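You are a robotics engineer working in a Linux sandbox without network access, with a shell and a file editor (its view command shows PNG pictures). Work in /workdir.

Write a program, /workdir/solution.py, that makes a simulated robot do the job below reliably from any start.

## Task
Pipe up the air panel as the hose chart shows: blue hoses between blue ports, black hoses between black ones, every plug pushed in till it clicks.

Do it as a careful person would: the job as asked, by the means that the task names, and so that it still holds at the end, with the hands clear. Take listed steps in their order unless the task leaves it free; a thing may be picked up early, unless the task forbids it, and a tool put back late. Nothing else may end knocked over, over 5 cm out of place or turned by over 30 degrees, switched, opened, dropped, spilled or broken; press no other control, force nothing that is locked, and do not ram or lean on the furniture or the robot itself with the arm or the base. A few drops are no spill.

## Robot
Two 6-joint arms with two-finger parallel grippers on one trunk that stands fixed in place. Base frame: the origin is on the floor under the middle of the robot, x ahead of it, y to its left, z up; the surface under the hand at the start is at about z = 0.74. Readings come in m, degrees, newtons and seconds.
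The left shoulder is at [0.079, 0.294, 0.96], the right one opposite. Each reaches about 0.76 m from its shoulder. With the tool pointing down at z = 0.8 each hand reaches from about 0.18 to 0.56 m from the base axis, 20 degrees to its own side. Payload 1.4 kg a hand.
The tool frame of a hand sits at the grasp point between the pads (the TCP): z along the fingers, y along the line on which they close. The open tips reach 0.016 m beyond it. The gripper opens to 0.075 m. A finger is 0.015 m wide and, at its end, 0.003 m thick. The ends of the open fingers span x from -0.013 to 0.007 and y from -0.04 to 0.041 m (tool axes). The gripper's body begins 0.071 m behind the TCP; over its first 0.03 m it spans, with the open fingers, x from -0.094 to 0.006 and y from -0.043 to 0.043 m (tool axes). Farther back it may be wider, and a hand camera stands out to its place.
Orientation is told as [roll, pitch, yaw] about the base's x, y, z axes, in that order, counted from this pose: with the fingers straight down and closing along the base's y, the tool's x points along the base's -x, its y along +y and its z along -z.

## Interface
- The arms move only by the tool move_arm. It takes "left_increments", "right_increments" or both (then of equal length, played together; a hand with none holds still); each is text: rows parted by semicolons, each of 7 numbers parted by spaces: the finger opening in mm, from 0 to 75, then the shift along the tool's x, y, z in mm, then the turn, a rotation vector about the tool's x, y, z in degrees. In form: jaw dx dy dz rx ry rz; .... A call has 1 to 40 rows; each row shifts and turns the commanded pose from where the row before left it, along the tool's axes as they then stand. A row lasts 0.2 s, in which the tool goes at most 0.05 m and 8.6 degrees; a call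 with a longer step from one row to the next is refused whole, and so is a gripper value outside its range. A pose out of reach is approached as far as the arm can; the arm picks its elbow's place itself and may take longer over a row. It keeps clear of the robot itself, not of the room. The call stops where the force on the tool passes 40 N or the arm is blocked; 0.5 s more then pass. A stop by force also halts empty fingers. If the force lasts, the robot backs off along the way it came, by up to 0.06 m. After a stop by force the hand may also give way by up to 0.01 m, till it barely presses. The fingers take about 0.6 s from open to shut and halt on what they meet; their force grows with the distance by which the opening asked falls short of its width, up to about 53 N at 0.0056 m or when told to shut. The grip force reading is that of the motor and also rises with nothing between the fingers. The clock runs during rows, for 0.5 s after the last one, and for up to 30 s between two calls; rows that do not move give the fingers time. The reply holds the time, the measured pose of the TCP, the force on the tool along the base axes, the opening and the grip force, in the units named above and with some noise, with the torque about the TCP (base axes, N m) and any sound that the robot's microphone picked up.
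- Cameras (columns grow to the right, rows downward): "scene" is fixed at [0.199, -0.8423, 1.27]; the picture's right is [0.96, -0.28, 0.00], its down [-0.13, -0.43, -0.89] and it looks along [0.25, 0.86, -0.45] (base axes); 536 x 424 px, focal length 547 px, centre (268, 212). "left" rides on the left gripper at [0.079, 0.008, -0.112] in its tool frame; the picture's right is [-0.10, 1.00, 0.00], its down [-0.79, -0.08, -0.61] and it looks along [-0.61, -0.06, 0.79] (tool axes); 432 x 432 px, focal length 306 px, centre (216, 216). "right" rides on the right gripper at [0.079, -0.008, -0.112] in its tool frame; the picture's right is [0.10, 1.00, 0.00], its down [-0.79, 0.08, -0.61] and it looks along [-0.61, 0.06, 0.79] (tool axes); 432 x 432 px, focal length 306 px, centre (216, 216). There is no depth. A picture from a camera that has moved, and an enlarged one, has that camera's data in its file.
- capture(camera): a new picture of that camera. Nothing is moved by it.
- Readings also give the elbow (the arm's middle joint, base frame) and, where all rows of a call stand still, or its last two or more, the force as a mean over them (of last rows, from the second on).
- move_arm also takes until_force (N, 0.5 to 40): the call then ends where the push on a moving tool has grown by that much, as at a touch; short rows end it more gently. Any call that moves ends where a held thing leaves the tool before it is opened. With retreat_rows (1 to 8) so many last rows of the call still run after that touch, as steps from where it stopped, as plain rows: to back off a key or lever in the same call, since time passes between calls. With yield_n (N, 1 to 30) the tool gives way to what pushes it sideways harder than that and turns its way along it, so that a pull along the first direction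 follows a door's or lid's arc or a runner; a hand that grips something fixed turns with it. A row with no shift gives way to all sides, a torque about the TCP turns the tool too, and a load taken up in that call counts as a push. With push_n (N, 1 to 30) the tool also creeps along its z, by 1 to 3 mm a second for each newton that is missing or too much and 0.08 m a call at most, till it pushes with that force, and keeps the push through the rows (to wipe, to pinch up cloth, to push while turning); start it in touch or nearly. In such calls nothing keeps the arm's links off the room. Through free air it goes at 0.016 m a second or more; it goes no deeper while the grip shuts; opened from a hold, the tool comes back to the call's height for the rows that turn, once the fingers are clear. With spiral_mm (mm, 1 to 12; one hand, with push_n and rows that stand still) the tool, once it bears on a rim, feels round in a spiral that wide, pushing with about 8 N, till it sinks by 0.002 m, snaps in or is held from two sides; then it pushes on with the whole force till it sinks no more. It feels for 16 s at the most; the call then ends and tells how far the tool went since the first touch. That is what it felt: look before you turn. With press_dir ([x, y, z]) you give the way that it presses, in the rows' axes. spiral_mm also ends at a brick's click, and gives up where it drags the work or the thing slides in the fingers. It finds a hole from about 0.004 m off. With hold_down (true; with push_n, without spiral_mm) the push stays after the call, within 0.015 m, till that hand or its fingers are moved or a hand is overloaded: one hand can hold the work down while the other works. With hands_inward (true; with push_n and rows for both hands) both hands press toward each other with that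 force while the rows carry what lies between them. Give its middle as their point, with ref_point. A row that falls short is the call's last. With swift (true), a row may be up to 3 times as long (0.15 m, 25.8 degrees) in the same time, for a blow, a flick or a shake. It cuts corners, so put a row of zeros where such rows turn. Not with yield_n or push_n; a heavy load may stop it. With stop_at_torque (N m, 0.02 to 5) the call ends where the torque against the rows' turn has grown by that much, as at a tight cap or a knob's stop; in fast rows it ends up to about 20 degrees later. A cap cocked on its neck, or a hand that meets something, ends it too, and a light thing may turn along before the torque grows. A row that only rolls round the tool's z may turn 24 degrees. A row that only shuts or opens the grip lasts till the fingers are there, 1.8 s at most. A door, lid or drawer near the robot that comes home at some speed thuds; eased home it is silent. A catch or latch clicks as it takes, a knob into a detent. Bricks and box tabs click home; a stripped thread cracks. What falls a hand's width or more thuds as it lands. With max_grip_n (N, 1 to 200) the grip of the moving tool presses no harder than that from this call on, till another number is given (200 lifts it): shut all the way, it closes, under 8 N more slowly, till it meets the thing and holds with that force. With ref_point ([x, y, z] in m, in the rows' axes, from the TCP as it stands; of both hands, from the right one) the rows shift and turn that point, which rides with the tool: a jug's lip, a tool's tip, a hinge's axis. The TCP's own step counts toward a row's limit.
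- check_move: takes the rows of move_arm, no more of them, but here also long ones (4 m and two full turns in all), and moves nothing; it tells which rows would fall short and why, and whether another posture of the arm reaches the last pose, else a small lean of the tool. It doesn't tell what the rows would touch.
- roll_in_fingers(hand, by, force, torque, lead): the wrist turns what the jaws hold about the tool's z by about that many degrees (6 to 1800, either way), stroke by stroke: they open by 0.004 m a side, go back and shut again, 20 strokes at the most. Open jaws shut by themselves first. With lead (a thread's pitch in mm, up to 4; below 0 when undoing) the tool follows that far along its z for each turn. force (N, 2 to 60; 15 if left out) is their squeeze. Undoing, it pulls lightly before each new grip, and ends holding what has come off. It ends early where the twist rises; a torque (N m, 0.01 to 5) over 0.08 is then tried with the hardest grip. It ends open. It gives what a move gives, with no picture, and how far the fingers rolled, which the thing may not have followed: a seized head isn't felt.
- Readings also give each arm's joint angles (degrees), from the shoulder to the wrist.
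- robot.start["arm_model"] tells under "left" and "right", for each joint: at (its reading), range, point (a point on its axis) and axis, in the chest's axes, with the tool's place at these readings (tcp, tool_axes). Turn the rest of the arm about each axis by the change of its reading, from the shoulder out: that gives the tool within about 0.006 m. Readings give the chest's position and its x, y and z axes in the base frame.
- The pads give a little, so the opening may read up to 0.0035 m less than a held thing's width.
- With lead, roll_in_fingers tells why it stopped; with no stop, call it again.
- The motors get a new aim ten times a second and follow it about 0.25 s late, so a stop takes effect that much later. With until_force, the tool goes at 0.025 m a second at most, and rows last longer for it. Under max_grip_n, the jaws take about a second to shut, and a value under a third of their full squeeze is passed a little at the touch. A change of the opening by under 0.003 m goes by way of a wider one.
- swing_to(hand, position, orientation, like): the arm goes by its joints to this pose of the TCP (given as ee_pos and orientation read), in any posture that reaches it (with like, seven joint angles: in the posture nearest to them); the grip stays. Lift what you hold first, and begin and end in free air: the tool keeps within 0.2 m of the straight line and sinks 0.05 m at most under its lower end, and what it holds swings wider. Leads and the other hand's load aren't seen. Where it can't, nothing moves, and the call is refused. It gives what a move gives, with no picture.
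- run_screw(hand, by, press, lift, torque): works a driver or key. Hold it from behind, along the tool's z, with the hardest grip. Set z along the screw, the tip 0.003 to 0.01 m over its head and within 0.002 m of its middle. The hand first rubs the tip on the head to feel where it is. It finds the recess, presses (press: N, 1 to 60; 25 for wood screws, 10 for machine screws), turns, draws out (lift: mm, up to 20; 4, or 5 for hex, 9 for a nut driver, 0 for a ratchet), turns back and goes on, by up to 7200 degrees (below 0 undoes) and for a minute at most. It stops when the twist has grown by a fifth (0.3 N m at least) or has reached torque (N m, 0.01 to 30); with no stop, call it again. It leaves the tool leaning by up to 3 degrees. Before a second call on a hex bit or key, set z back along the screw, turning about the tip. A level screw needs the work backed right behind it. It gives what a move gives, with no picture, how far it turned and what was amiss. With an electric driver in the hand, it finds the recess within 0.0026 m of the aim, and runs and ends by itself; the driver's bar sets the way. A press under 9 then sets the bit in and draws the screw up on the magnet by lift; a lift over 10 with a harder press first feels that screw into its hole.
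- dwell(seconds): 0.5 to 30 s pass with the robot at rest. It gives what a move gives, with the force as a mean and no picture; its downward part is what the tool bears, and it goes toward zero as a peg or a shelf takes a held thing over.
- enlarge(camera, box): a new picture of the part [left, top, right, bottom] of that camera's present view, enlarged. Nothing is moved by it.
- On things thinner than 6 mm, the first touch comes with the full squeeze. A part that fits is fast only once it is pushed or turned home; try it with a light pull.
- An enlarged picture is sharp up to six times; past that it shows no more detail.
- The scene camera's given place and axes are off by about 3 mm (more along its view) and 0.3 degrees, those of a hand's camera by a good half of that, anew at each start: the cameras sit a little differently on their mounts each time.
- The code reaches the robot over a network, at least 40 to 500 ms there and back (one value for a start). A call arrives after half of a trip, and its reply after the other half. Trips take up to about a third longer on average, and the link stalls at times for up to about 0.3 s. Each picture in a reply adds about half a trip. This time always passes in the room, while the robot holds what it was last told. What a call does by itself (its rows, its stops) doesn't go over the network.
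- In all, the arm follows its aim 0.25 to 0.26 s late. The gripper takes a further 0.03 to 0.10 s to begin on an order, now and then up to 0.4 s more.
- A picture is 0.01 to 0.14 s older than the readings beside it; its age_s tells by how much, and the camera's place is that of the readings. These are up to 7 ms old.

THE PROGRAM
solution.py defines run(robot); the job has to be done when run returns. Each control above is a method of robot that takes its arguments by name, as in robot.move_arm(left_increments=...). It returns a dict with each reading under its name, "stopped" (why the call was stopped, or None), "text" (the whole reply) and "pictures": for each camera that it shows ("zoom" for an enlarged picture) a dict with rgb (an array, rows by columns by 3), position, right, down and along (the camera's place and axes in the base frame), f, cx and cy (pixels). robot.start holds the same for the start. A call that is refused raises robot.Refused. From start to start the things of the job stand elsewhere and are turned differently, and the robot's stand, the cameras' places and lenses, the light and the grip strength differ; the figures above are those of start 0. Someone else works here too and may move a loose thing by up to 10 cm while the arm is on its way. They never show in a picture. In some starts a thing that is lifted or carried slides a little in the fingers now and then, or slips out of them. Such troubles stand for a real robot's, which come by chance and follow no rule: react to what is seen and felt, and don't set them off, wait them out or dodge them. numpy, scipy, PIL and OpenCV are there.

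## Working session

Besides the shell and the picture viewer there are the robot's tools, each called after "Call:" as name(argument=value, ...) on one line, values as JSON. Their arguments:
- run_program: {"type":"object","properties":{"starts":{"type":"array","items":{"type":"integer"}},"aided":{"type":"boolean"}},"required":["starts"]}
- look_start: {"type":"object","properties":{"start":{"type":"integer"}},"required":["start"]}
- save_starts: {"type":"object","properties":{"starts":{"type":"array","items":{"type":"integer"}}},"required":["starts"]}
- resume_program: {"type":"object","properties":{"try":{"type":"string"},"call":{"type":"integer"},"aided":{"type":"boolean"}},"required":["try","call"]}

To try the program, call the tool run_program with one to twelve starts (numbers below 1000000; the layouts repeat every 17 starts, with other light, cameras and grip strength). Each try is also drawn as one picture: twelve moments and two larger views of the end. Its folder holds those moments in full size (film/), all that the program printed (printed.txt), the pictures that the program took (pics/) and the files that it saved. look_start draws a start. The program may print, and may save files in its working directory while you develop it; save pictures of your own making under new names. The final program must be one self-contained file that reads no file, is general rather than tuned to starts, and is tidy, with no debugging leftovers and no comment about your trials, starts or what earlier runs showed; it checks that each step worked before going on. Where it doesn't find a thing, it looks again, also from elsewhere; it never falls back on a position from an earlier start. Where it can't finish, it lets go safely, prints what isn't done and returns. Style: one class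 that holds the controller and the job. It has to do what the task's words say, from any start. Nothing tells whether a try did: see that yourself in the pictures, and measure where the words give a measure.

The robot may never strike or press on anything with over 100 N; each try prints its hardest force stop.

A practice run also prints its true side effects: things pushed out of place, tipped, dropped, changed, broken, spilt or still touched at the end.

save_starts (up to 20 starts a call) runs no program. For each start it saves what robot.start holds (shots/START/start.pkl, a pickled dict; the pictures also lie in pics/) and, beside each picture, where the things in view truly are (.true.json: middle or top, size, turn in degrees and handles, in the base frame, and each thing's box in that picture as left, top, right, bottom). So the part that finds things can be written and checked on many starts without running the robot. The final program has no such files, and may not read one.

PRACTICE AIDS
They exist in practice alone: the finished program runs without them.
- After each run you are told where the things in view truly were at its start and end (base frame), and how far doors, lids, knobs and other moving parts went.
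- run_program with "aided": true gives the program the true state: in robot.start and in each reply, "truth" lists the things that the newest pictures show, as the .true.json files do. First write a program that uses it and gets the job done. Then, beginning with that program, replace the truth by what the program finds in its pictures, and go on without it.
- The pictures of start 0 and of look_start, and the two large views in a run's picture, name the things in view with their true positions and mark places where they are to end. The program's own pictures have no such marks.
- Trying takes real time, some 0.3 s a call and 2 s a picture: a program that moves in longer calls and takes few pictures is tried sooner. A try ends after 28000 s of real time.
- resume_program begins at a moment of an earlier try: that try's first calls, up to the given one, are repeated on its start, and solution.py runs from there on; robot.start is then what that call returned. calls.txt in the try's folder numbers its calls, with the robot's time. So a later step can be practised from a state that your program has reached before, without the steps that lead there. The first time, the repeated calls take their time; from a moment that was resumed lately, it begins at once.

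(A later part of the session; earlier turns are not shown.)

```bash
cd /workdir; cat dev/p0_head.py dev/p0_init.py dev/p1_kin.py dev/p2_move.py
```

```text
"""Pipe up the air panel as its hose chart shows.

The arms first calibrate themselves on the panel's ports and read the chart.  For each hose one
hand takes a plug from the table and lifts it till the other plug hangs free; the other hand takes
that one in the air.  Then each hand guides its plug into its port by camera and pushes it home.
"""
import itertools

import cv2
import numpy as np
from scipy.ndimage import gaussian_filter1d
from scipy.optimize import least_squares
from scipy.spatial.transform import Rotation

MM = 0.001
UP = np.array([0.0, 0.0, 1.0])
HANDS = ("left", "right")
SIDE = {"left": 1, "right": -1}
OTHER = {"left": "right", "right": "left"}
COLOURS = ("blue", "black")

# The ports from the middle of the valve row: valves 1 to 3, then the cylinders, blue before black.
PORTS = MM * np.array([[0, 85, 0], [0, 51, 0], [0, 17, 0], [0, -17, 0], [0, -51, 0], [0, -85, 0],
                       [80, 105, 0], [125, 105, 0], [80, 0, 0], [125, 0, 0], [80, -105, 0], [125, -105, 0]])
PORT_NAMES = [f"{part} {colour}" for part in ("VALVE 1", "VALVE 2", "VALVE 3", "STOPPER", "FEED", "EJECT")
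              for colour in COLOURS]
PORT_HEIGHT = 0.0555
RING_RADIUS, COLLAR_RADIUS, COLLAR_DEPTH, NECK_RADIUS = 0.00385, 0.0092, 0.0043, 0.0079

# The same ports as dots on the chart: to the left of its middle, and up from its lower edge.
CHART_DOTS = MM * np.array([[110, 55], [66, 55], [22, 55], [-22, 55], [-66, 55], [-110, 55],
                            [135, 179], [135, 214], [0, 179], [0, 214], [-135, 179], [-135, 214]])
CHART_HALF_WIDTH, CHART_HEIGHT, CHART_LEAN = 0.215, 0.305, np.radians(30)
CHART_JOG = 0.036       # a black line leaves its cylinder's dot sideways by this much

# A plug, measured back from the end of its brass tip.
TIP_RADIUS, TIP_LENGTH, BODY_RADIUS, BODY_END, PLUG_LENGTH = 0.003, 0.011, 0.0065, 0.037, 0.044
GRIP_AT = 0.026
HOSE_LENGTH, HOSE_RADIUS, HOSE_BEND = 0.354, 0.002, 0.032
HOSE_SPAN = 0.31        # the farthest that a hose's two plugs are taken apart
ARCH_FOOT, ARCH_TOP = 0.06, 0.21        # a fitted hose bends from this far over its ports and stays under that

# The joints: how stiff their motors hold (N m a radian), and how far an aim leads before friction lets go.
STIFFNESS = np.array([300, 420, 250, 28, 15, 15])
STICK = np.radians([0.03, 0.2, 0.08, 0.45, 0.5, 0.45])

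# The hand, in its tool frame.
PAD = np.array([0.0, 0.0, 0.012])
CAMERA = np.array([0.079, 0.0, -0.112])
CLEAR_VIEW = np.array([-0.36, 0.0, 0.933])      # where the camera looks past the fingers
PICK_LEAN = 38          # a plug taken with this lean stands upright when the hand leans 52 the other way
TAKE_LEAN = -60         # flat enough for a hanging hose to pass the gripper's body
FAIR_GRASP = 0.5        # under this merit a hose is rather laid out anew than taken as it lies
HOVER = 0.04            # the hand looks at a lying plug from this far over its grasp
HANG_HEIGHT = 0.16      # a hanging plug is taken this far over the table
# Where a hand looks for lying plugs, from the middle of the valve row: ahead, and to its own side.
SURVEY_SPOTS = ((0, 0.22), (0.17, 0.2), (-0.08, 0.12), (0.24, 0.1), (0, 0.33), (0.2, 0.32), (-0.08, 0.02))

# Balls that cover the hand: place, radius and the jaw with which they move; the fingertips come first.
HAND_BALLS = np.array([[x * MM, side * y * MM, z * MM, radius * MM, side * moves] for x, y, z, radius, moves in (
    (1, 2, 11, 5, 1), (-4, 4, -2, 11, 1), (-12, 8, -22, 17, 1), (-10, 12, -50, 20, 1), (-42, 12, -52, 18, 1),
    (-16, 30, -88, 24, 0), (-70, 30, -88, 24, 0), (-43, 4, -125, 32, 0), (40, 4, -125, 12, 0), (85, 8, -120, 15, 0))
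    for side in (-1, 1)])
TIP_BALLS = 6
# Balls along the arm, as blends of the joints' places.
ARM_BALLS = np.array([(1 - share) * np.eye(6)[k] + share * np.eye(6)[k + 1] for k, share in (
    (1, 0.6), (2, 0), (2, 0.25), (2, 0.5), (2, 0.75), (3, 0), (4, 0), (4, 1))])
BALL_RADII = np.r_[HAND_BALLS[:, 3], MM * np.array([42, 48, 52, 48, 44, 42, 38, 36])]
PANEL_BOX = ([-0.048, -0.146, -1], [0.162, 0.146, -0.016])
TRUNK_BOXES = (([-1, -0.45, 0], [0.168, 0.45, 0.858]), ([-1, -0.128, 0], [0.068, 0.128, 2]))
SHOULDER_RADIUS = 0.052


class Setback(Exception):
    """A step didn't work; the job looks at how things stand and goes on from there."""


def unit(v):
    v = np.asarray(v, float)
    return v / (np.linalg.norm(v, axis=-1, keepdims=True) + 1e-12)


def turn(vector):
    return Rotation.from_rotvec(np.reshape(vector, (-1, 3))).as_matrix().reshape(np.shape(vector) + (3,))


def turn_of(matrix):
    return Rotation.from_matrix(matrix).as_rotvec()


def apply(matrices, vectors):
    return np.einsum("...ij,...j->...i", matrices, vectors)


def angle(a, b):
    return np.degrees(np.arccos(np.clip(np.sum(unit(a) * unit(b), -1), -1, 1)))


def heading(v):
    return np.degrees(np.arctan2(v[..., 1], v[..., 0]))


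def level(degrees):
    radians = np.radians(degrees)
    return np.stack([np.cos(radians), np.sin(radians), np.zeros_like(radians)], -1)


def count_near(point, others, distance=0.015):
    return sum(np.linalg.norm(point - other) < distance for other in others)


def grid(*ranges):
    return [values.ravel() for values in np.meshgrid(*ranges, indexing="ij")]


def tool_axes(yaw, lean, bank=0.0):
    """Fingers down and yawed, banked about the level x, and leaning toward the camera's side (degrees)."""
    angles = np.stack(np.broadcast_arrays(yaw, bank, lean), -1).astype(float)
    return Rotation.from_euler("ZXY", angles + [0, 0, 180], degrees=True).as_matrix()


def chart_axes(yaw):
    """To the chart's left, up along its face, and out of it."""
    return turn(yaw * UP) @ turn([0, CHART_LEAN, 0]) @ [[0, 0, -1], [1, 0, 0], [0, 1, 0]]


def project(view, points):
    seen = (np.asarray(points) - view["position"]) @ view["axes"]
    return view["centre"] + view["f"] * seen[..., :2] / np.maximum(seen[..., 2:], 1e-3)


def rays(view, pixels):
    flat = (np.asarray(pixels) - view["centre"]) / view["f"]
    return unit(flat @ view["axes"][:, :2].T + view["axes"][:, 2])


def on_plane(view, pixels, point, normal=UP):
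    ray = rays(view, pixels)
    return view["position"] + ray * (((point - view["position"]) @ normal) / (ray @ normal))[..., None]


def inside(view, pixels, border=0):
    return np.all((pixels >= border) & (pixels <= np.array(view["rgb"].shape[1::-1]) - border), -1)


def past_fingers(view, pixels):
    return pixels[..., 1] < view["centre"][1] - 0.17 * view["f"]


def shifted(view, twist):
    return dict(view, position=view["position"] + twist[:3], axes=turn(twist[3:]) @ view["axes"])


def sample(image, pixels):
    flat = (pixels.reshape(-1, 2) - 0.5).astype(np.float32)
    padded = np.pad(flat, ((0, -len(flat) % 1024), (0, 0))).reshape(-1, 1024, 2)
    values = cv2.remap(image, padded, None, cv2.INTER_LINEAR).reshape(-1, *image.shape[2:])
    return values[:len(flat)].reshape(pixels.shape[:-1] + image.shape[2:])


def tint(rgb, colour):
    """How surely each pixel is blue, black or brass, from 0 to 1."""
    red, green, blue = np.moveaxis(rgb, -1, 0)
    if colour == "blue":
        value = ((blue - (red + green) / 2) / (rgb.mean(-1) + 30) - 0.15) / 0.35
    elif colour == "black":
        value = (0.58 - rgb.max(-1) / max(np.percentile(rgb.max(-1), 85), 90)) / 0.22
        value = np.minimum(value, 1 - tint(rgb, "blue"))
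    else:
        yellow = np.minimum(red, green)
        value = ((yellow - blue) / (yellow + 20) - 0.17) / 0.17
    return np.clip(value, 0, 1).astype(np.float32)


def brass_spots(view):
    """The pixels at the middles of a picture's brass patches, largest first."""
    size = max(3, int(view["f"] / 100) | 1)
    mask = cv2.morphologyEx((tint(view["rgb"], "brass") > 0.5) * np.uint8(1), cv2.MORPH_CLOSE, np.ones((size, size)))
    _, _, stats, middles = cv2.connectedComponentsWithStats(mask)
    areas = stats[1:, cv2.CC_STAT_AREA]
    return middles[1:][np.argsort(-areas)[:np.sum(areas >= 8 * (view["f"] / 300) ** 2)]] + 0.5


class AirPanelJob:
    # Where the calibrated errors lie in self.errors, after the four of the panel's pose.  An arm has
    # six for its joints, and a shift and a turn each for its camera and for its foot.
    SLOTS = {"scene": slice(4, 10), "left": slice(10, 28), "right": slice(28, 46)}

    def __init__(self, robot):
        self.robot = robot
        self.state = dict(robot.start)
        chest = np.array(self.state["chest position"])
        self.arms = {hand: self.read_arm(self.state["arm_model"][hand], chest) for hand in HANDS}
        self.first_reading = {hand: self.reading(hand) for hand in HANDS}
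        self.command = dict(self.first_reading)
        self.aim = {hand: self.joints(hand) for hand in HANDS}
        self.lead = {hand: np.zeros(6) for hand in HANDS}       # how far each aim leads its joint, within STICK
        self.jaws = {hand: 75.0 for hand in HANDS}
        self.errors, self.sightings = np.zeros(46), []
        self.panel_guess = np.array([0.42, 0.0, 0.74 + PORT_HEIGHT, 0.0])
        self.chart = None                               # the middle of its lower edge and its axes
        self.held = {hand: None for hand in HANDS}      # a held plug's tip and axis in the tool frame
        self.tips_seen = {hand: [] for hand in HANDS}
        self.pairs, self.seated, self.clicks, self.setbacks = [], set(), 0, 0
        self.lying, self.misses = [], []                # tips seen on the table, and those that eluded the fingers
        self.just_laid_out = False

    # ---------------------------------------------------------------- kinematics

    @staticmethod
    def read_arm(model, chest):
        moving = [k for k, (low, high) in enumerate(model["range"]) if high > low]
        left, _, right = np.linalg.svd(np.array(model["tool_axes"]).T)
        return {"moving": moving, "at": np.radians(model["at"])[moving], "range": np.radians(model["range"])[moving],
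                "points": np.array(model["point"])[moving] + chest, "axes": unit(np.array(model["axis"])[moving]),
                "tcp": np.array(model["tcp"]) + chest, "tool": left @ right}

    def chain(self, hand, joints):
        """The tool's place and axes, and each joint's, as the motors reckon them."""
        arm = self.arms[hand]
        change = np.asarray(joints) - arm["at"]
        steps = turn(change[..., None] * arm["axes"])
        rotation, shift, points, axes = np.eye(3) + 0 * steps[..., 0, :, :], 0.0, [], []
        for k, (point, axis) in enumerate(zip(arm["points"], arm["axes"])):
            points.append(rotation @ point + shift)
            axes.append(rotation @ axis)
            rotation = rotation @ steps[..., k, :, :]
            shift = points[-1] - rotation @ point
        return rotation @ arm["tcp"] + shift, rotation @ arm["tool"], np.stack(points, -2), np.stack(axes, -2)

    def true_chain(self, hand, joints):
        """The same with the calibrated errors of the joints and of the arm's foot."""
        error, foot = self.errors[self.SLOTS[hand]], self.arms[hand]["points"][0]
        place, tool, points, axes = self.chain(hand, joints + error[:6])
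        tip = turn(error[15:18])
        shift = foot + error[12:15] - tip @ foot
        return place @ tip.T + shift, tip @ tool, points @ tip.T + shift, axes @ tip.T

    def solve(self, hand, place, tool):
        """The joint readings for true poses, and how many degrees they keep from the arm's limits."""
        arm, error = self.arms[hand], self.errors[self.SLOTS[hand]]
        points, axes, tip = arm["points"], arm["axes"], turn(error[15:18])
        place, rotation = (place - points[0] - error[12:15]) @ tip + points[0], tip.T @ tool @ arm["tool"].T

        def swing(axis, a, b):
            return np.arctan2(np.cross(a, b) @ axis, np.sum(a * b, -1) - (a @ axis) * (b @ axis))

        wrist0 = points[4] + axes[4] * ((points[5] - points[4]) @ axes[4])
        wrist = place + rotation @ (wrist0 - arm["tcp"])
        yaw = swing(axes[0], np.cross(axes[1], UP), wrist - points[0])
        back = turn(-yaw[..., None] * axes[0])
        wrist, rotation = apply(back, wrist - points[0]) + points[0], back @ rotation
        pitch = swing(axes[1], axes[5], rotation @ axes[5])
        bend = turn(pitch[..., None] * axes[1])
        span = wrist - bend @ (wrist0 - points[3]) - points[1]
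        upper, fore = points[2] - points[1], points[3] - points[2]
        a, b, c = np.linalg.norm(upper), np.linalg.norm(fore), np.linalg.norm(span, axis=-1)
        cosine = (c * c - a * a - b * b) / (2 * a * b)
        fold = np.arccos(np.clip(cosine, -1, 1))
        shoulder = swing(axes[1], upper, span) - np.arctan2(b * np.sin(fold), a + b * np.cos(fold))
        elbow = fold - swing(axes[1], upper, fore)
        rest = np.swapaxes(bend, -1, -2) @ rotation
        change = np.stack([yaw, shoulder, elbow, pitch - shoulder - elbow, swing(axes[4], axes[5], rest @ axes[5]),
                           swing(axes[5], axes[4] @ rest, axes[4])], -1)
        middle = arm["range"].mean(1)
        joints = (arm["at"] + change - error[:6] - middle + np.pi) % (2 * np.pi) - np.pi + middle
        margin = np.degrees(np.minimum(joints - arm["range"][:, 0], arm["range"][:, 1] - joints).min(-1))
        return joints, np.where(cosine > 1, -90.0, np.minimum(margin, np.degrees(fold) - 8))

    def joints(self, hand):
        return np.radians(self.state[hand + "_joint angles"])[self.arms[hand]["moving"]]

    def reading(self, hand):
        angles = Rotation.from_euler("xyz", self.state[hand + "_orientation"], degrees=True)
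        return np.array(self.state[hand + "_ee_pos"]), angles.as_matrix() @ tool_axes(0, 0)

    def corrected(self, hand, joints, place, axes):
        """Where something truly is that rides on the tool and is read at this place."""
        read, true = self.chain(hand, joints), self.true_chain(hand, joints)
        change = true[1] @ read[1].T
        return true[0] + change @ (place - read[0]), change @ axes

    def pose(self, hand):
        return self.corrected(hand, self.joints(hand), *self.reading(hand))


    # ---------------------------------------------------------------- keeping clear

    def balls(self, hand, joints):
        """The centres of the balls that cover a hand and its arm."""
        place, tool, points, _ = self.true_chain(hand, joints)
        local = HAND_BALLS[:, :3] + np.outer(HAND_BALLS[:, 4], [0, MM * max(self.jaws[hand], 13) / 2, 0])
        return np.concatenate([place[..., None, :] + local @ np.swapaxes(tool, -1, -2), ARM_BALLS @ points], -2)

    def room(self, points):
        """How far these points are from the table, the panel, the seated plugs, the chart and the trunk."""
        def from_box(local, low, high):
            beyond = np.maximum(low - local, local - high)
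            return np.linalg.norm(np.maximum(beyond, 0), axis=-1) + np.minimum(beyond.max(-1), 0)

        on_panel = (points - self.panel[:3]) @ turn(self.panel[3] * UP)
        foot, axes = self.chart or self.likely_chart()
        gaps = [points[..., 2] - self.table, from_box(on_panel, *PANEL_BOX),
                from_box((points - foot) @ axes, [-CHART_HALF_WIDTH, 0, -0.3], [CHART_HALF_WIDTH, CHART_HEIGHT, 0]),
                *(from_box(points, *box) for box in TRUNK_BOXES)]
        beside = np.linalg.norm(on_panel[..., None, :2] - PORTS[:, :2], axis=-1) - COLLAR_RADIUS
        above = on_panel[..., 2:] - [0.05 * (port in self.seated) for port in range(len(PORTS))]
        gaps.append(np.hypot(np.maximum(beside, 0), np.maximum(above, 0)).min(-1))
        return np.min(gaps, 0)

    def clearance(self, hand, joints, other_joints=None, tips=True):
        """The least gap between an arm and anything else, the other arm included."""
        mine = self.balls(hand, joints)
        theirs = self.balls(OTHER[hand], self.aim[OTHER[hand]] if other_joints is None else other_joints)
        apart = np.linalg.norm(mine[..., None, :] - theirs[..., None, :, :], axis=-1) - BALL_RADII
        shoulder = np.linalg.norm(mine - self.arms[hand]["points"][1], axis=-1) - SHOULDER_RADIUS
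        shoulder[..., len(HAND_BALLS):] = 1
        gaps = np.min([self.room(mine), apart.min(-1), shoulder], 0) - BALL_RADII
        return gaps[..., 0 if tips else TIP_BALLS:].min(-1)

    def hose_gap(self, hand, joints):
        """How far an arm keeps from wherever the fitted hoses may stand."""
        balls, feet = self.balls(hand, joints), self.ports() + ARCH_FOOT * UP
        gap = np.ones(balls.shape[:-1])
        for pair in filter(self.seated.issuperset, self.pairs):
            by_way_of = np.linalg.norm(balls[..., None, :] - feet[list(pair)], axis=-1).sum(-1)
            gap = np.minimum(gap, (by_way_of - HOSE_SPAN) / 2)
        return (gap - BALL_RADII).min(-1)

    def rate(self, hand, places, tools, gap=0.03, hoses=False, **how):
        """The joints for these poses, and a rating: 1 with room to spare, under 0 where it can't be done."""
        joints, margin = self.solve(hand, places, tools)
        rating = np.minimum(np.minimum((margin - 3) / 12, self.clearance(hand, joints, **how) / gap), 1)
        return joints, np.minimum(rating, 0.5 + self.hose_gap(hand, joints) / 0.06) if hoses else rating

    # ---------------------------------------------------------------- moving

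    def call(self, control, **arguments):
        reply = getattr(self.robot, control)(**arguments)
        self.state.update(reply)
        self.clicks += "snap" in str(reply.get("heard"))
        return reply

    def rows(self, hand, joints):
        lines = []
        for aim, place, tool in zip(joints, *self.chain(hand, joints)[:2]):
            last_place, last_tool = self.command[hand]
            row = [self.jaws[hand], *((place - last_place) @ last_tool / MM), *np.degrees(turn_of(last_tool.T @ tool))]
            lines.append(" ".join(f"{value:.4f}" for value in row))
            self.lead[hand] = np.clip(self.lead[hand] + aim - self.aim[hand], -STICK, STICK)
            self.aim[hand], self.command[hand] = aim, (place, tool)
        return "; ".join(lines)

    def play(self, paths, step=0.04, rest=1):
        """Follow joint paths of equal length, gently at both ends."""
        effort = 1e-6
        for hand, path in paths.items():
            places, tools = self.chain(hand, path)[:2]
            turns = np.linalg.norm(turn_of(tools[1:] @ np.swapaxes(tools[:-1], 1, 2)), axis=1)
            effort = np.max(np.broadcast_arrays(effort, np.linalg.norm(np.diff(places, axis=0), axis=1) / step,
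                                                np.degrees(turns) / 7.5, abs(np.diff(path, axis=0)).max(1) / 0.15), 0)
        done = np.r_[0, np.cumsum(effort)]
        count = int(1.3 * done[-1]) + 1
        share = np.r_[np.arange(1, count + 1) / count, np.ones(rest)]
        share = share - 0.25 * np.sin(2 * np.pi * share) / (2 * np.pi)
        paths = {hand: np.column_stack([np.interp(share * done[-1], done, joint) for joint in path.T])
                 for hand, path in paths.items()}
        for first in range(0, len(share), 40):
            rows = {hand + "_increments": self.rows(hand, path[first:first + 40]) for hand, path in paths.items()}
            try:
                reply = self.call("move_arm", **rows)
                trouble = reply["stopped"] or "hand out of reach" in reply["text"] and "out of reach"
            except self.robot.Refused:
                trouble = "refused"
            if trouble:
                for hand in paths:
                    self.aim[hand], self.command[hand] = self.joints(hand), self.reading(hand)
                raise Setback("a move was " + trouble)

    def travel(self, goals, step=0.04):
        """Take one or both arms to these joint angles, on a curve that keeps clear of everything."""
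        share, random = np.linspace(0, 1, 25)[:, None], np.random.RandomState(self.setbacks)

        def shortfall(gaps, enough, slope):
            wanted = np.minimum(gaps[:, :1] + slope * share.T, gaps[:, -1:] + slope * (1 - share.T))
            return np.maximum(np.minimum(wanted, enough) - gaps, 0).max(1)

        best = {hand: np.zeros(6) for hand in goals}
        for spread in (0, 0.4, 0.3, 0.2, 0.12, 0.08):
            sizes = spread * np.linspace(0, 1, 40 if spread else 1)[:, None, None]
            bows = {hand: best[hand] + sizes * random.normal(size=(len(sizes), 1, 6)) * [1, 1, 1, 1, 0.6, 0]
                    for hand in goals}
            paths = {hand: self.aim[hand] + share * (goals[hand] - self.aim[hand]) + 4 * share * (1 - share) * bows[hand]
                     for hand in goals}
            gaps = np.min([self.clearance(hand, paths[hand], paths.get(OTHER[hand])) for hand in goals], 0)
            lack = shortfall(gaps, 0.06, 0.2)
            for hand, path in paths.items():
                low, high = self.arms[hand]["range"].T
                lack += np.maximum(np.maximum(low + 0.03 - path, path - high + 0.03), 0).max((1, 2))
                lack += 0.7 * shortfall(self.hose_gap(hand, path), 0.04, 0.2)
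            ends = [self.true_chain(hand, paths.get(hand, self.aim[hand]))[0] for hand in HANDS if self.held[hand]]
            ends += [self.ports()[port] + ARCH_FOOT * UP for port in self.half_fitted()]
            if len(ends) == 2 and any(self.held[hand] for hand in goals):
                lack += shortfall(HOSE_SPAN - np.linalg.norm(ends[0] - ends[1], axis=-1), 0, 0)
            k = np.argmin(lack + 0.02 * sum(np.linalg.norm(bow[:, 0], axis=1) for bow in bows.values()))
            best = {hand: bows[hand][k, 0] for hand in goals}
            if lack[k] < 0.003:
                break
        if gaps[k].min() < min(gaps[k, 0], gaps[k, -1], 0.01) - 0.005:
            raise Setback("there is no clear way for the arm")
        self.play({hand: path[k] for hand, path in paths.items()}, step)
        for hand in goals:
            self.settle(hand)

    def settle(self, hand):
        """In free air the arm comes to rest where it is told to, so its reading corrects the reckoned command."""
        (place, tool), (read_place, read_tool) = self.command[hand], self.reading(hand)
        shift, rotation = read_place - place, turn_of(read_tool @ tool.T)
        shift, rotation = shift - np.clip(0.6 * shift, -0.005, 0.005), rotation - np.clip(0.6 * rotation, -0.02, 0.02)
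        self.command[hand] = place + shift, turn(rotation) @ tool

    def bears_down(self, hand):
        return self.state[hand + "_ft_force"][2] > 14 or self.reading(hand)[0][2] - self.command[hand][0][2] > 0.011

    def half_fitted(self):
        """The ports that hold one end of a hose whose other end isn't seated."""
        return [port for pair in self.pairs for port in pair if self.seated.intersection(pair) == {port}]

    def aimed(self, hand):
        return self.true_chain(hand, self.aim[hand])[:2]

    def line(self, hand, shift, rotation=np.zeros(3), strain=np.zeros(6)):
        """The joints' aims that shift and turn the hand in a straight line, with friction allowed for."""
        place, tool = self.aimed(hand)
        share = np.linspace(0, 1, 12)[:, None]
        path, margin = self.solve(hand, place + share * shift, turn(share * rotation) @ tool)
        if margin[-1] < min(margin[0], 0) - 1 or abs(np.diff(path, axis=0)).max() > 0.5:
            raise Setback("a pose is out of reach")
        change = path[-1] - path[0] + strain
        slack = (STICK * np.sign(change) - self.lead[hand]) * np.minimum(abs(change) / (0.4 * STICK), 1) ** 2
        return path + self.aim[hand] - path[0] + share * strain + np.minimum(6 * share, 1) * slack

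    def glide(self, hand, shift, step=0.02, **how):
        self.play({hand: self.line(hand, shift, **how)}, step)

    def reach(self, hand, place, tool, within=0.001, step=0.02):
        """Go straight to a true pose, making up for the lag that the motors tell."""
        for gain in (1, 0.9, 0.8):
            now, axes = self.pose(hand)
            shift, rotation = place - now, turn_of(tool @ axes.T)
            if gain < 1 and self.bears_down(hand):
                shift[2] = max(shift[2], 0)
            if np.linalg.norm(shift) < within and np.linalg.norm(rotation) < 0.03:
                break
            self.glide(hand, gain * shift, step, rotation=gain * rotation)

    def lower(self, hand, height):
        """Ease the hand down to this height, or till it rests on something."""
        for _ in range(6):
            left = self.pose(hand)[0][2] - height
            if left < 0.0005 or self.bears_down(hand):
                break
            self.glide(hand, -min(left + 0.001, 0.003) * UP, 0.005)

    def draw_back(self, hand, distance):
        """Pull the hand back along its fingers, as far as there is room."""
        place, tool = self.aimed(hand)
        shifts = -np.outer(np.linspace(distance, 0.02, 6), tool[:, 2])
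        ratings = self.rate(hand, place + shifts, np.broadcast_to(tool, (6, 3, 3)), 0.015, tips=False)[1]
        self.glide(hand, shifts[np.argmax(ratings)], 0.015)

    def set_jaws(self, hand, opening, rest=1):
        self.jaws[hand] = opening
        self.play({hand: np.array([self.aim[hand]] * 2)}, rest=rest)

    def look_at(self, hand, point, distance, yaw, lean):
        """A picture of this point from about this yaw and lean of the hand, or None."""
        off_yaw, off_lean, factor = grid(np.arange(-165, 166, 15), np.arange(-40, 31, 10), [1, 0.8, 1.25])
        tools = tool_axes(yaw + off_yaw, lean + off_lean)
        places = point - apply(tools, distance * factor[:, None] * CLEAR_VIEW + CAMERA)
        joints, rating = self.rate(hand, places, tools, 0.05, hoses=True)
        best = np.argmax(rating - abs(off_yaw) / 300 - abs(off_lean) / 100 - abs(factor - 1) - 5 * (rating < 0.2))
        if rating[best] < 0.2:
            return None
        self.travel({hand: joints[best]})
        return self.capture(hand)

    def rest_joints(self, hand):
        return self.solve(hand, np.array([0.3, 0.36 * SIDE[hand], 1.04]), tool_axes(0, -15))[0]

    def parked(self, *hands):
        return all(abs(self.rest_joints(hand) - self.aim[hand]).max() < 0.01 for hand in hands)

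    def park(self, *hands):
        if not self.parked(*hands):
            self.travel({hand: self.rest_joints(hand) for hand in hands})
```

```bash
cd /workdir; cat dev/p3_vis.py
```

```text
    # ---------------------------------------------------------------- pictures

    def calibrated(self, camera, picture, joints=None):
        """A picture with the place and axes that its camera truly had."""
        view = {"rgb": picture["rgb"].astype(np.float32), "f": picture["f"], "position": np.array(picture["position"]),
                "centre": np.array([picture["cx"], picture["cy"]]), "camera": camera, "picture": picture,
                "axes": np.column_stack([picture[name] for name in ("right", "down", "along")]), "joints": joints}
        error = self.errors[self.SLOTS[camera]]
        if camera == "scene":
            return shifted(view, error)
        view["joints"] = self.joints(camera) if joints is None else joints
        view["position"], view["axes"] = self.corrected(camera, view["joints"], view["position"], view["axes"])
        tool = self.true_chain(camera, view["joints"])[1]
        return shifted(view, np.r_[tool @ error[6:9], tool @ error[9:12]])

    def capture(self, camera):
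        return self.calibrated(camera, self.call("capture", camera=camera)["pictures"][camera])

    def lens(self, camera):
        """The present view of a camera, without taking a picture."""
        start = self.robot.start["pictures"][camera]
        if camera == "scene":
            return self.calibrated(camera, start)
        (place, tool), (place0, tool0) = self.reading(camera), self.first_reading[camera]
        change = tool @ tool0.T
        moved = {name: change @ start[name] for name in ("right", "down", "along")}
        return self.calibrated(camera, dict(start, position=place + change @ (start["position"] - place0), **moved))

    def close_up(self, camera, point, radius):
        view = self.lens(camera)
        size = np.array(view["rgb"].shape[1::-1])
        half = view["f"] * radius / np.linalg.norm(point - view["position"])
        half = np.clip(half / size[1], 1 / 12, 0.49) * size
        middle = np.clip(project(view, point), half, size - half)
        box = [int(round(v)) for v in (*(middle - half), *(middle + half))]
        return self.calibrated(camera, self.call("enlarge", camera=camera, box=box)["pictures"]["zoom"])

    # ---------------------------------------------------------------- the panel and the calibration

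    def ports(self, panel=None):
        panel = self.panel if panel is None else panel
        return PORTS @ turn(panel[3] * UP).T + panel[:3]

    @property
    def panel(self):
        return self.panel_guess + self.errors[:4]

    @property
    def table(self):
        return self.panel[2] - PORT_HEIGHT

    def search_panel(self, view, reach, step):
        """The panel's pose that puts the most blue on its blue ports, and how well it does (0 to 1)."""
        blur = 0.003 * view["f"] / np.linalg.norm(self.panel[:3] - view["position"])
        blue = cv2.GaussianBlur(tint(view["rgb"], "blue"), (0, 0), blur)
        x, y, yaw = grid(np.arange(-reach, reach, step), np.arange(-reach, reach, step), np.arange(-9, 10, 1.5))
        yaw = yaw + np.degrees(self.panel[3])
        origin, score = self.panel[:3] + np.column_stack([x, y, 0 * x]), 0
        for k, (along, across, _) in enumerate(PORTS):
            collars = origin + along * level(yaw) + across * level(yaw + 90) - COLLAR_DEPTH * UP
            found = sample(blue, project(view, collars))
            score = score + (-0.5 * found if k % 2 else np.sqrt(found))
        best = np.argmax(score)
        return np.r_[origin[best], np.radians(yaw[best])], score[best] / 6

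    @staticmethod
    def port_middle(view, point, blue, reach):
        """The pixel at which a port's top is centred near this point, or None."""
        cell = 0.25 * MM
        n, m = int((0.007 + reach) / cell), int((0.0066 if blue else 0.0058) / cell)
        x, y = np.meshgrid(*[np.arange(-n, n + 1) * cell] * 2, indexing="ij")
        pixels = project(view, point + np.stack([x, y, 0 * x], -1))
        if not inside(view, pixels[n, n], 6):
            return None
        patch = sample(view["rgb"], pixels)
        patch = patch[..., 2] - patch[..., 0] if blue else patch.mean(2)
        radius = np.hypot(x, y)[n - m:n + m + 1, n - m:n + m + 1]
        model = radius > RING_RADIUS if blue else np.abs(radius - RING_RADIUS) < 0.0004
        cells = np.linalg.inv(np.column_stack([pixels[n + 1, n], pixels[n, n + 1]]) - pixels[n, n][:, None])
        offsets = np.stack(np.meshgrid(*[np.arange(-15, 16)] * 2, indexing="ij"), -1)
        blur = np.exp(-0.5 * np.sum(offsets @ np.linalg.inv(0.64 * cells @ cells.T + 0.6 * np.eye(2)) * offsets, -1))
        model = cv2.filter2D(model.astype(np.float32), -1, blur / blur.sum(), borderType=cv2.BORDER_REPLICATE)
        match = cv2.matchTemplate(np.ascontiguousarray(patch), model, cv2.TM_CCOEFF_NORMED,
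                                  mask=(radius <= m * cell).astype(np.float32))
        match = np.nan_to_num(match, nan=0, posinf=0, neginf=0)
        i, j = np.unravel_index(match.argmax(), match.shape)
        if min(i, j) == 0 or max(i, j) == len(match) - 1 or not (0.7 if blue else 0.55) < match[i, j] <= 1:
            return None
        peak = [0.5 * (a - c) / (a - 2 * b + c - 1e-9) for a, b, c in (match[i - 1:i + 2, j], match[i, j - 1:j + 2])]
        return project(view, point + cell * np.array([i + peak[0] + m - n, j + peak[1] + m - n, 0]))

    def sight_ports(self, view):
        """Keep the ports that this picture shows for the calibration; tell whether they were enough."""
        points, fitted = self.ports(self.search_panel(view, 0.05, 0.003)[0]), view
        for reach, wanted in ((0.009, range(0, 12, 2)), (0.004, range(12)), (0.0015, range(12))):
            seen = {k: self.port_middle(fitted, points[k], k % 2 == 0, reach) for k in wanted}
            index = np.array([k for k in seen if seen[k] is not None])
            if len(index) < 3:
                return False
            pixels = np.array([seen[k] for k in index])

            def misfit(twist):
                gaps = project(shifted(view, twist), points[index]) - pixels
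                return np.r_[gaps.ravel() / 0.4, twist[:3] / 0.02, twist[3:] / 0.06]

            fitted = shifted(view, least_squares(misfit, np.zeros(6), loss="soft_l1", x_scale=0.01).x)
        good = np.linalg.norm(project(fitted, points[index]) - pixels, axis=1) < 1.0
        if good.sum() < 5:
            return False
        self.sightings.append((view["camera"], view["picture"], view["joints"], index[good], pixels[good]))
        self.fit_errors()
        return True

    def fit_errors(self):
        """Gauss-Newton over the panel's pose and the errors of the arms and the cameras."""
        arm = np.repeat([0.04, 0.04, 0.0015, 0.003, 0.003, 0.005], 3)
        spread = np.r_[0.05, 0.05, 0.002, 0.05, [0.003] * 3, [0.005] * 3, arm, arm]
        play = np.repeat([0.0005, 0.002], 3)
        for _ in range(4):
            normal, pull = np.diag(spread ** -2), -self.errors / spread ** 2
            for camera, picture, joints, index, pixels in self.sightings:
                view, points = self.calibrated(camera, picture, joints), self.ports()[index]
                expected = project(view, points)
                by_point = np.stack([(project(view, points + 1e-5 * e) - expected) / 1e-5 for e in np.eye(3)], -1)
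                by_twist = np.cross(by_point, (points - view["position"])[:, None])
                by_twist = np.concatenate([-by_point, by_twist], -1).reshape(-1, 6)
                slope = np.zeros((len(by_twist), len(spread)))
                slope[:, :3] = by_point.reshape(-1, 3)
                slope[:, 3] = apply(by_point, np.cross(UP, points - self.panel[:3])).ravel()
                slope[:, self.SLOTS[camera]] = by_twist @ self.camera_twists(view)
                weight = np.linalg.inv(0.3 ** 2 * np.eye(len(slope)) + (by_twist * play ** 2) @ by_twist.T)
                normal += slope.T @ weight @ slope
                pull += slope.T @ weight @ (pixels - expected).ravel()
            self.errors += np.linalg.solve(normal, pull)

    def camera_twists(self, view):
        """How each calibrated error shifts and turns this view's camera."""
        if view["camera"] == "scene":
            return np.eye(6)
        _, tool, points, axes = self.true_chain(view["camera"], view["joints"])
        levers, none, eye = view["position"] - points, np.zeros((3, 3)), np.eye(3)
        return np.block([[np.cross(axes, levers).T, tool, none, eye, np.cross(eye, levers[0]).T],
                         [axes.T, none, tool, none, eye]])

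    # ---------------------------------------------------------------- outlines of plugs and ports

    @staticmethod
    def outline(view, origin, axis, sides, arcs):
        """Points and tangents on the edges of a turned part, given by depth behind its origin and radius.

        An arc's angles count from the side that faces the camera; where it has a facing (+1: along the
        axis), the half is taken that stands against the background.
        """
        toward = unit(view["position"] - origin)
        across = unit(np.cross(axis, toward))
        near = np.cross(across, axis)
        points, tangents = [], []
        for depths, radius in sides:
            for sign in (-1, 1):
                points.append(origin - np.outer(depths, axis) + sign * radius * across)
                tangents.append(np.tile(axis, (len(depths), 1)))
        for depth, radius, angles, facing in arcs:
            middle, angles = origin - depth * axis, np.radians(angles)[:, None]
            half = -near if facing * (view["position"] - middle) @ axis > 0 else near
            points.append(middle + radius * (np.cos(angles) * half + np.sin(angles) * across))
            tangents.append(np.cos(angles) * across - np.sin(angles) * half)
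        return np.vstack(points), np.vstack(tangents)

    def fit_outline(self, view, origin, axis, shape, frame, spread, reach, ridges=0):
        """Move a part till its outline lies on the picture's edges; its last points may be bright lines.

        spread says how far it may shift and turn along the axes of frame.  Gives the origin, the axis
        and the share of the outline that found an edge.
        """
        def placed(x):
            return origin + frame @ (spread[:3] * x[:3]), turn(frame @ (spread[3:] * x[3:])) @ axis

        def pixels(x):
            return project(view, self.outline(view, *placed(x), *shape)[0])

        x, scale = np.zeros(6), view["f"] / np.linalg.norm(origin - view["position"])
        for width in np.maximum(scale * reach * np.array([1, 0.7, 0.5, 0.3, 0.2, 0.2]), 2.5):
            points, tangents = self.outline(view, *placed(x), *shape)
            at = project(view, points)
            normals = unit(project(view, points + 1e-4 * tangents) - at) @ [[0, 1], [-1, 0]]
            offsets, trust = self.find_edges(view, at, normals, width, ridges)
            slope = np.stack([np.sum((pixels(x + 1e-3 * e) - at) * normals, 1) / 1e-3 for e in np.eye(6)], 1)
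            step = np.zeros(6)
            for tolerance in np.maximum(width * np.array([0.8, 0.4, 0.2, 0.15]), 0.8):
                weight = trust / (1 + ((offsets - slope @ step) / tolerance) ** 2) ** 2
                normal = slope.T * weight @ slope + np.eye(6)
                step = np.linalg.solve(normal, slope.T @ (weight * offsets) - x)
            x += step
        return (*placed(x), np.mean((trust > 0.25) & (np.abs(offsets - slope @ step) < 1.5)))

    @staticmethod
    def find_edges(view, at, normals, width, ridges):
        steps = np.arange(-width - 4, width + 4.1, 0.5)
        lines = at[:, None] + normals[:, None] * steps[:, None]
        along = normals[:, None] @ [[0, 1], [-1, 0]]
        profile = np.mean([sample(view["rgb"], lines + k * along) for k in (-1.5, -0.5, 0.5, 1.5)], 0)
        strength = np.linalg.norm(gaussian_filter1d(profile, 2, axis=1, order=1), axis=2)
        if ridges:
            strength[-ridges:] = np.maximum(-6 * gaussian_filter1d(profile[-ridges:, :, 0], 3, axis=1, order=2), 0)
        peaks = (strength >= np.roll(strength, 1, 1)) & (strength > np.roll(strength, -1, 1)) & (abs(steps) <= width)
        merit = peaks * np.sqrt(strength) * np.exp(-0.7 * (steps / width) ** 2)
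        rows, best = np.arange(len(at)), np.clip(merit.argmax(1), 1, len(steps) - 2)
        a, b, c = (strength[rows, best + k] for k in (-1, 0, 1))
        offsets = steps[best] + 0.5 * np.clip(0.5 * (a - c) / (a - 2 * b + c - 1e-9), -1, 1)
        return offsets, np.clip((b - 0.8) / 4, 0, 1) * peaks[rows, best] * inside(view, at, width + 4)

    def fit_plug(self, view, tip, axis, frame, spread, held=False):
        shoulder = np.r_[-70:-34:7, 35:71:7]
        sides = [(np.linspace(0.0025, 0.0095, 8), TIP_RADIUS),
                 (np.linspace(0.012, 0.0165, 7) if held else np.linspace(0.0125, 0.034, 14), BODY_RADIUS)]
        arcs = [(0, 0.0018, np.r_[-30:31:15], 1), (TIP_LENGTH, BODY_RADIUS, shoulder, 1),
                (BODY_END, 0.0058, np.r_[-72:-53:9, 54:73:9], -1)]
        if (view["position"] - tip) @ axis < -TIP_LENGTH:
            arcs.append((TIP_LENGTH, BODY_RADIUS, np.r_[-20:21:8], 1))
        return self.fit_outline(view, tip, axis, (sides, arcs), frame, np.asarray(spread), 0.002)

    def fit_port(self, view, point):
        """The middle of a port's top from a close-up, or None."""
        ring = np.r_[0:360:15]
        shape = ([(np.linspace(0.001, 0.0034, 5), COLLAR_RADIUS), (np.linspace(0.0068, 0.0095, 4), NECK_RADIUS)],
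                 [(0, COLLAR_RADIUS - 0.0004, np.r_[-60:61:12], 1), (0, RING_RADIUS, ring, 0)])
        starts = [point + view["axes"] @ [u * MM, v * MM, 0] for u in (0, -3, 3) for v in (0, -2, 2)]
        fits = []
        for start in starts:
            fits.append(self.fit_outline(view, start, UP, shape, np.eye(3), np.repeat([0.003, 0], 3), 0.002, len(ring)))
            if fits[-1][2] > 0.7:
                break
        found, _, share = max(fits, key=lambda fit: fit[2])
        return found if share > 0.4 and np.linalg.norm(found - point) < 0.012 else None

    @staticmethod
    def best_plugs(view, colour, guesses, least, judge):
        """The best of each set of guessed tips and axes, where the picture's colours suit a plug; best first.

        judge weighs how much brass the tip shows against how clearly the plug's shape stands out.
        """
        def mean(image, depths, offsets):
            depth, offset = (MM * values[:, None, None] for values in grid(depths, offsets))
            return sample(image, project(view, tips - depth * axes + offset * across)).mean(0)

        brass, body, found = tint(view["rgb"], "brass"), tint(view["rgb"], colour), []
        at_tip, at_body = (2, 5, 8), (13, 18, 23, 28, 34)
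        for tips, axes in guesses:
            across = unit(np.cross(axes, view["position"] - tips))
            shape = mean(body, (39, 42), (-1, 1)) * (1 - mean(body, (-2, *at_tip), (0,)))
            for side in (-1, 1):
                shape *= 1 - mean(body, (20, 30, 40, 46, 52), (9 * side, 13 * side))
            shape *= inside(view, project(view, tips + 0.005 * axes))
            outer = mean(brass, (-2.5, 14), (0,)) + mean(brass, at_tip, (-4.5, 4.5)) + mean(body, (3, 7), (-5.5, 5.5))
            likeness = judge(np.minimum(1.2 * mean(brass, at_tip, (-1.8, 0, 1.8)), 1), shape)
            likeness *= mean(body, at_body, (-5, -2.5, 2.5, 5))
            likeness *= 1 - 0.25 * np.minimum(outer, 2) - 0.4 * mean(body, at_body, (-8.5, 8.5))
            best = np.argmax(likeness)
            found.append((likeness[best], tips[best], axes[best]))
        plugs = []
        for likeness, tip, axis in sorted(found, key=lambda plug: -plug[0]):
            middles = [other - GRIP_AT * way for other, way in plugs]
            if likeness > least and all(np.linalg.norm(tip - GRIP_AT * axis - middle) > 0.01 for middle in middles):
                plugs.append((tip, axis))
        return plugs

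    def table_map(self, view, colour, height):
        """Cells a millimetre apart at this height over the table, and how much of the colour each shows."""
        x, y = np.meshgrid(*[np.arange(-0.3, 0.3, MM)] * 2)
        cells = on_plane(view, view["centre"], (self.table + height) * UP) + np.stack([x, y, 0 * x], -1)
        return cells, sample(tint(view["rgb"], colour), project(view, cells))

    def hose_bends(self, view, colour):
        """Places where a hose lies free on the table, as (how sharply it bends, point, heading)."""
        def mean(lengths, offsets):
            length, offset = (MM * values[:, None, None, None] for values in grid(lengths, offsets))
            return sample(image, project(view, points[:, None] + length * level(ways) + offset * level(ways + 90))).mean(0)

        (cells, body), image = self.table_map(view, colour, HOSE_RADIUS), tint(view["rgb"], colour)
        points, ways = cells[body - cv2.GaussianBlur(body, (0, 0), 6) > 0.4][::9], np.arange(0, 180, 10)
        points = points[past_fingers(view, project(view, points)) & (self.room(points + 0.04 * UP) > 0.035)]
        if not len(points):
            return []
        free = mean((-7, -3, 3, 7), (0,)) - 2 * mean((-7, 0, 7), (-16, -10, 10, 16))
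        straight = np.take_along_axis(mean((-24, -18, 18, 24), (-1, 1)), free.argmax(1)[:, None], 1)[:, 0]
        bends = zip(free.max(1) - straight, points, ways[free.argmax(1)])
        return list(itertools.compress(bends, free.max(1) > 0.55))

    def lying_plugs(self, view, colour):
        """The tips and axes of the plugs that a picture shows lying on the table."""
        cells, body = self.table_map(view, colour, BODY_RADIUS)
        thick = cv2.GaussianBlur(body, (0, 0), 5) - cv2.GaussianBlur(body, (0, 0), 12)
        peaks = (thick > 0.25) & (thick == cv2.dilate(thick, np.ones((9, 9))))
        guesses = []
        for seeds, depths in ((cells[peaks][np.argsort(-thick[peaks])], np.arange(18, 33, 1.5)),
                              (on_plane(view, brass_spots(view), cells[0, 0]), (4, 5.5, 7))):
            back, aside, way = grid(depths, (-1, 0, 1), np.arange(0, 360, 4))
            offsets = MM * (back[:, None] * level(way) + aside[:, None] * level(way + 90))
            guesses += [(seed + offsets, level(way)) for seed in seeds[self.room(seeds) > 0.002][:30]]
        return self.best_plugs(view, colour, guesses, 0.42, lambda brass, shape: brass + 0.65 * (1 - brass) * shape)

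    def plug_near(self, view, colour, tip, axis, reach, tilt, held=False):
        """The tip and axis of a hanging or held plug within this reach and tilt of a guess, or None."""
        middle, guesses = tip - axis * TIP_LENGTH / 2 - view["position"], []
        far, spin, aside = grid(np.linspace(-reach, reach, 9), np.radians(np.arange(-tilt, tilt + 1, 2)), [-MM, 0, MM])
        for ray in rays(view, brass_spots(view)):
            if np.linalg.norm(np.cross(ray, middle)) < reach:
                points = view["position"] + np.outer(ray @ middle + far, ray) + np.outer(aside, np.cross(ray, axis))
                axes = turn(np.outer(spin, ray)) @ axis
                guesses.append((points + axes * TIP_LENGTH / 2, axes))
        judge = (lambda brass, shape: brass) if reach < 0.05 else (lambda brass, shape: np.sqrt(brass) * shape)
        for rough_tip, rough_axis in self.best_plugs(view, colour, guesses[:25], 0.2 if held else 0.3, judge):
            ray = unit(rough_tip - view["position"])
            across = unit(np.cross(rough_axis, ray))
            frame = np.column_stack([across, np.cross(ray, across), ray])
            spread = [0.002, 0.002, reach / 2, np.radians(tilt) / 4, 0, 0.05]
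            if held:
                rough_tip = view["position"] + ray * (ray @ (tip - view["position"]))
            found_tip, found_axis, share = self.fit_plug(view, rough_tip, rough_axis, frame, spread, held)
            if share > 0.4:
                return found_tip, found_axis
        return None
```

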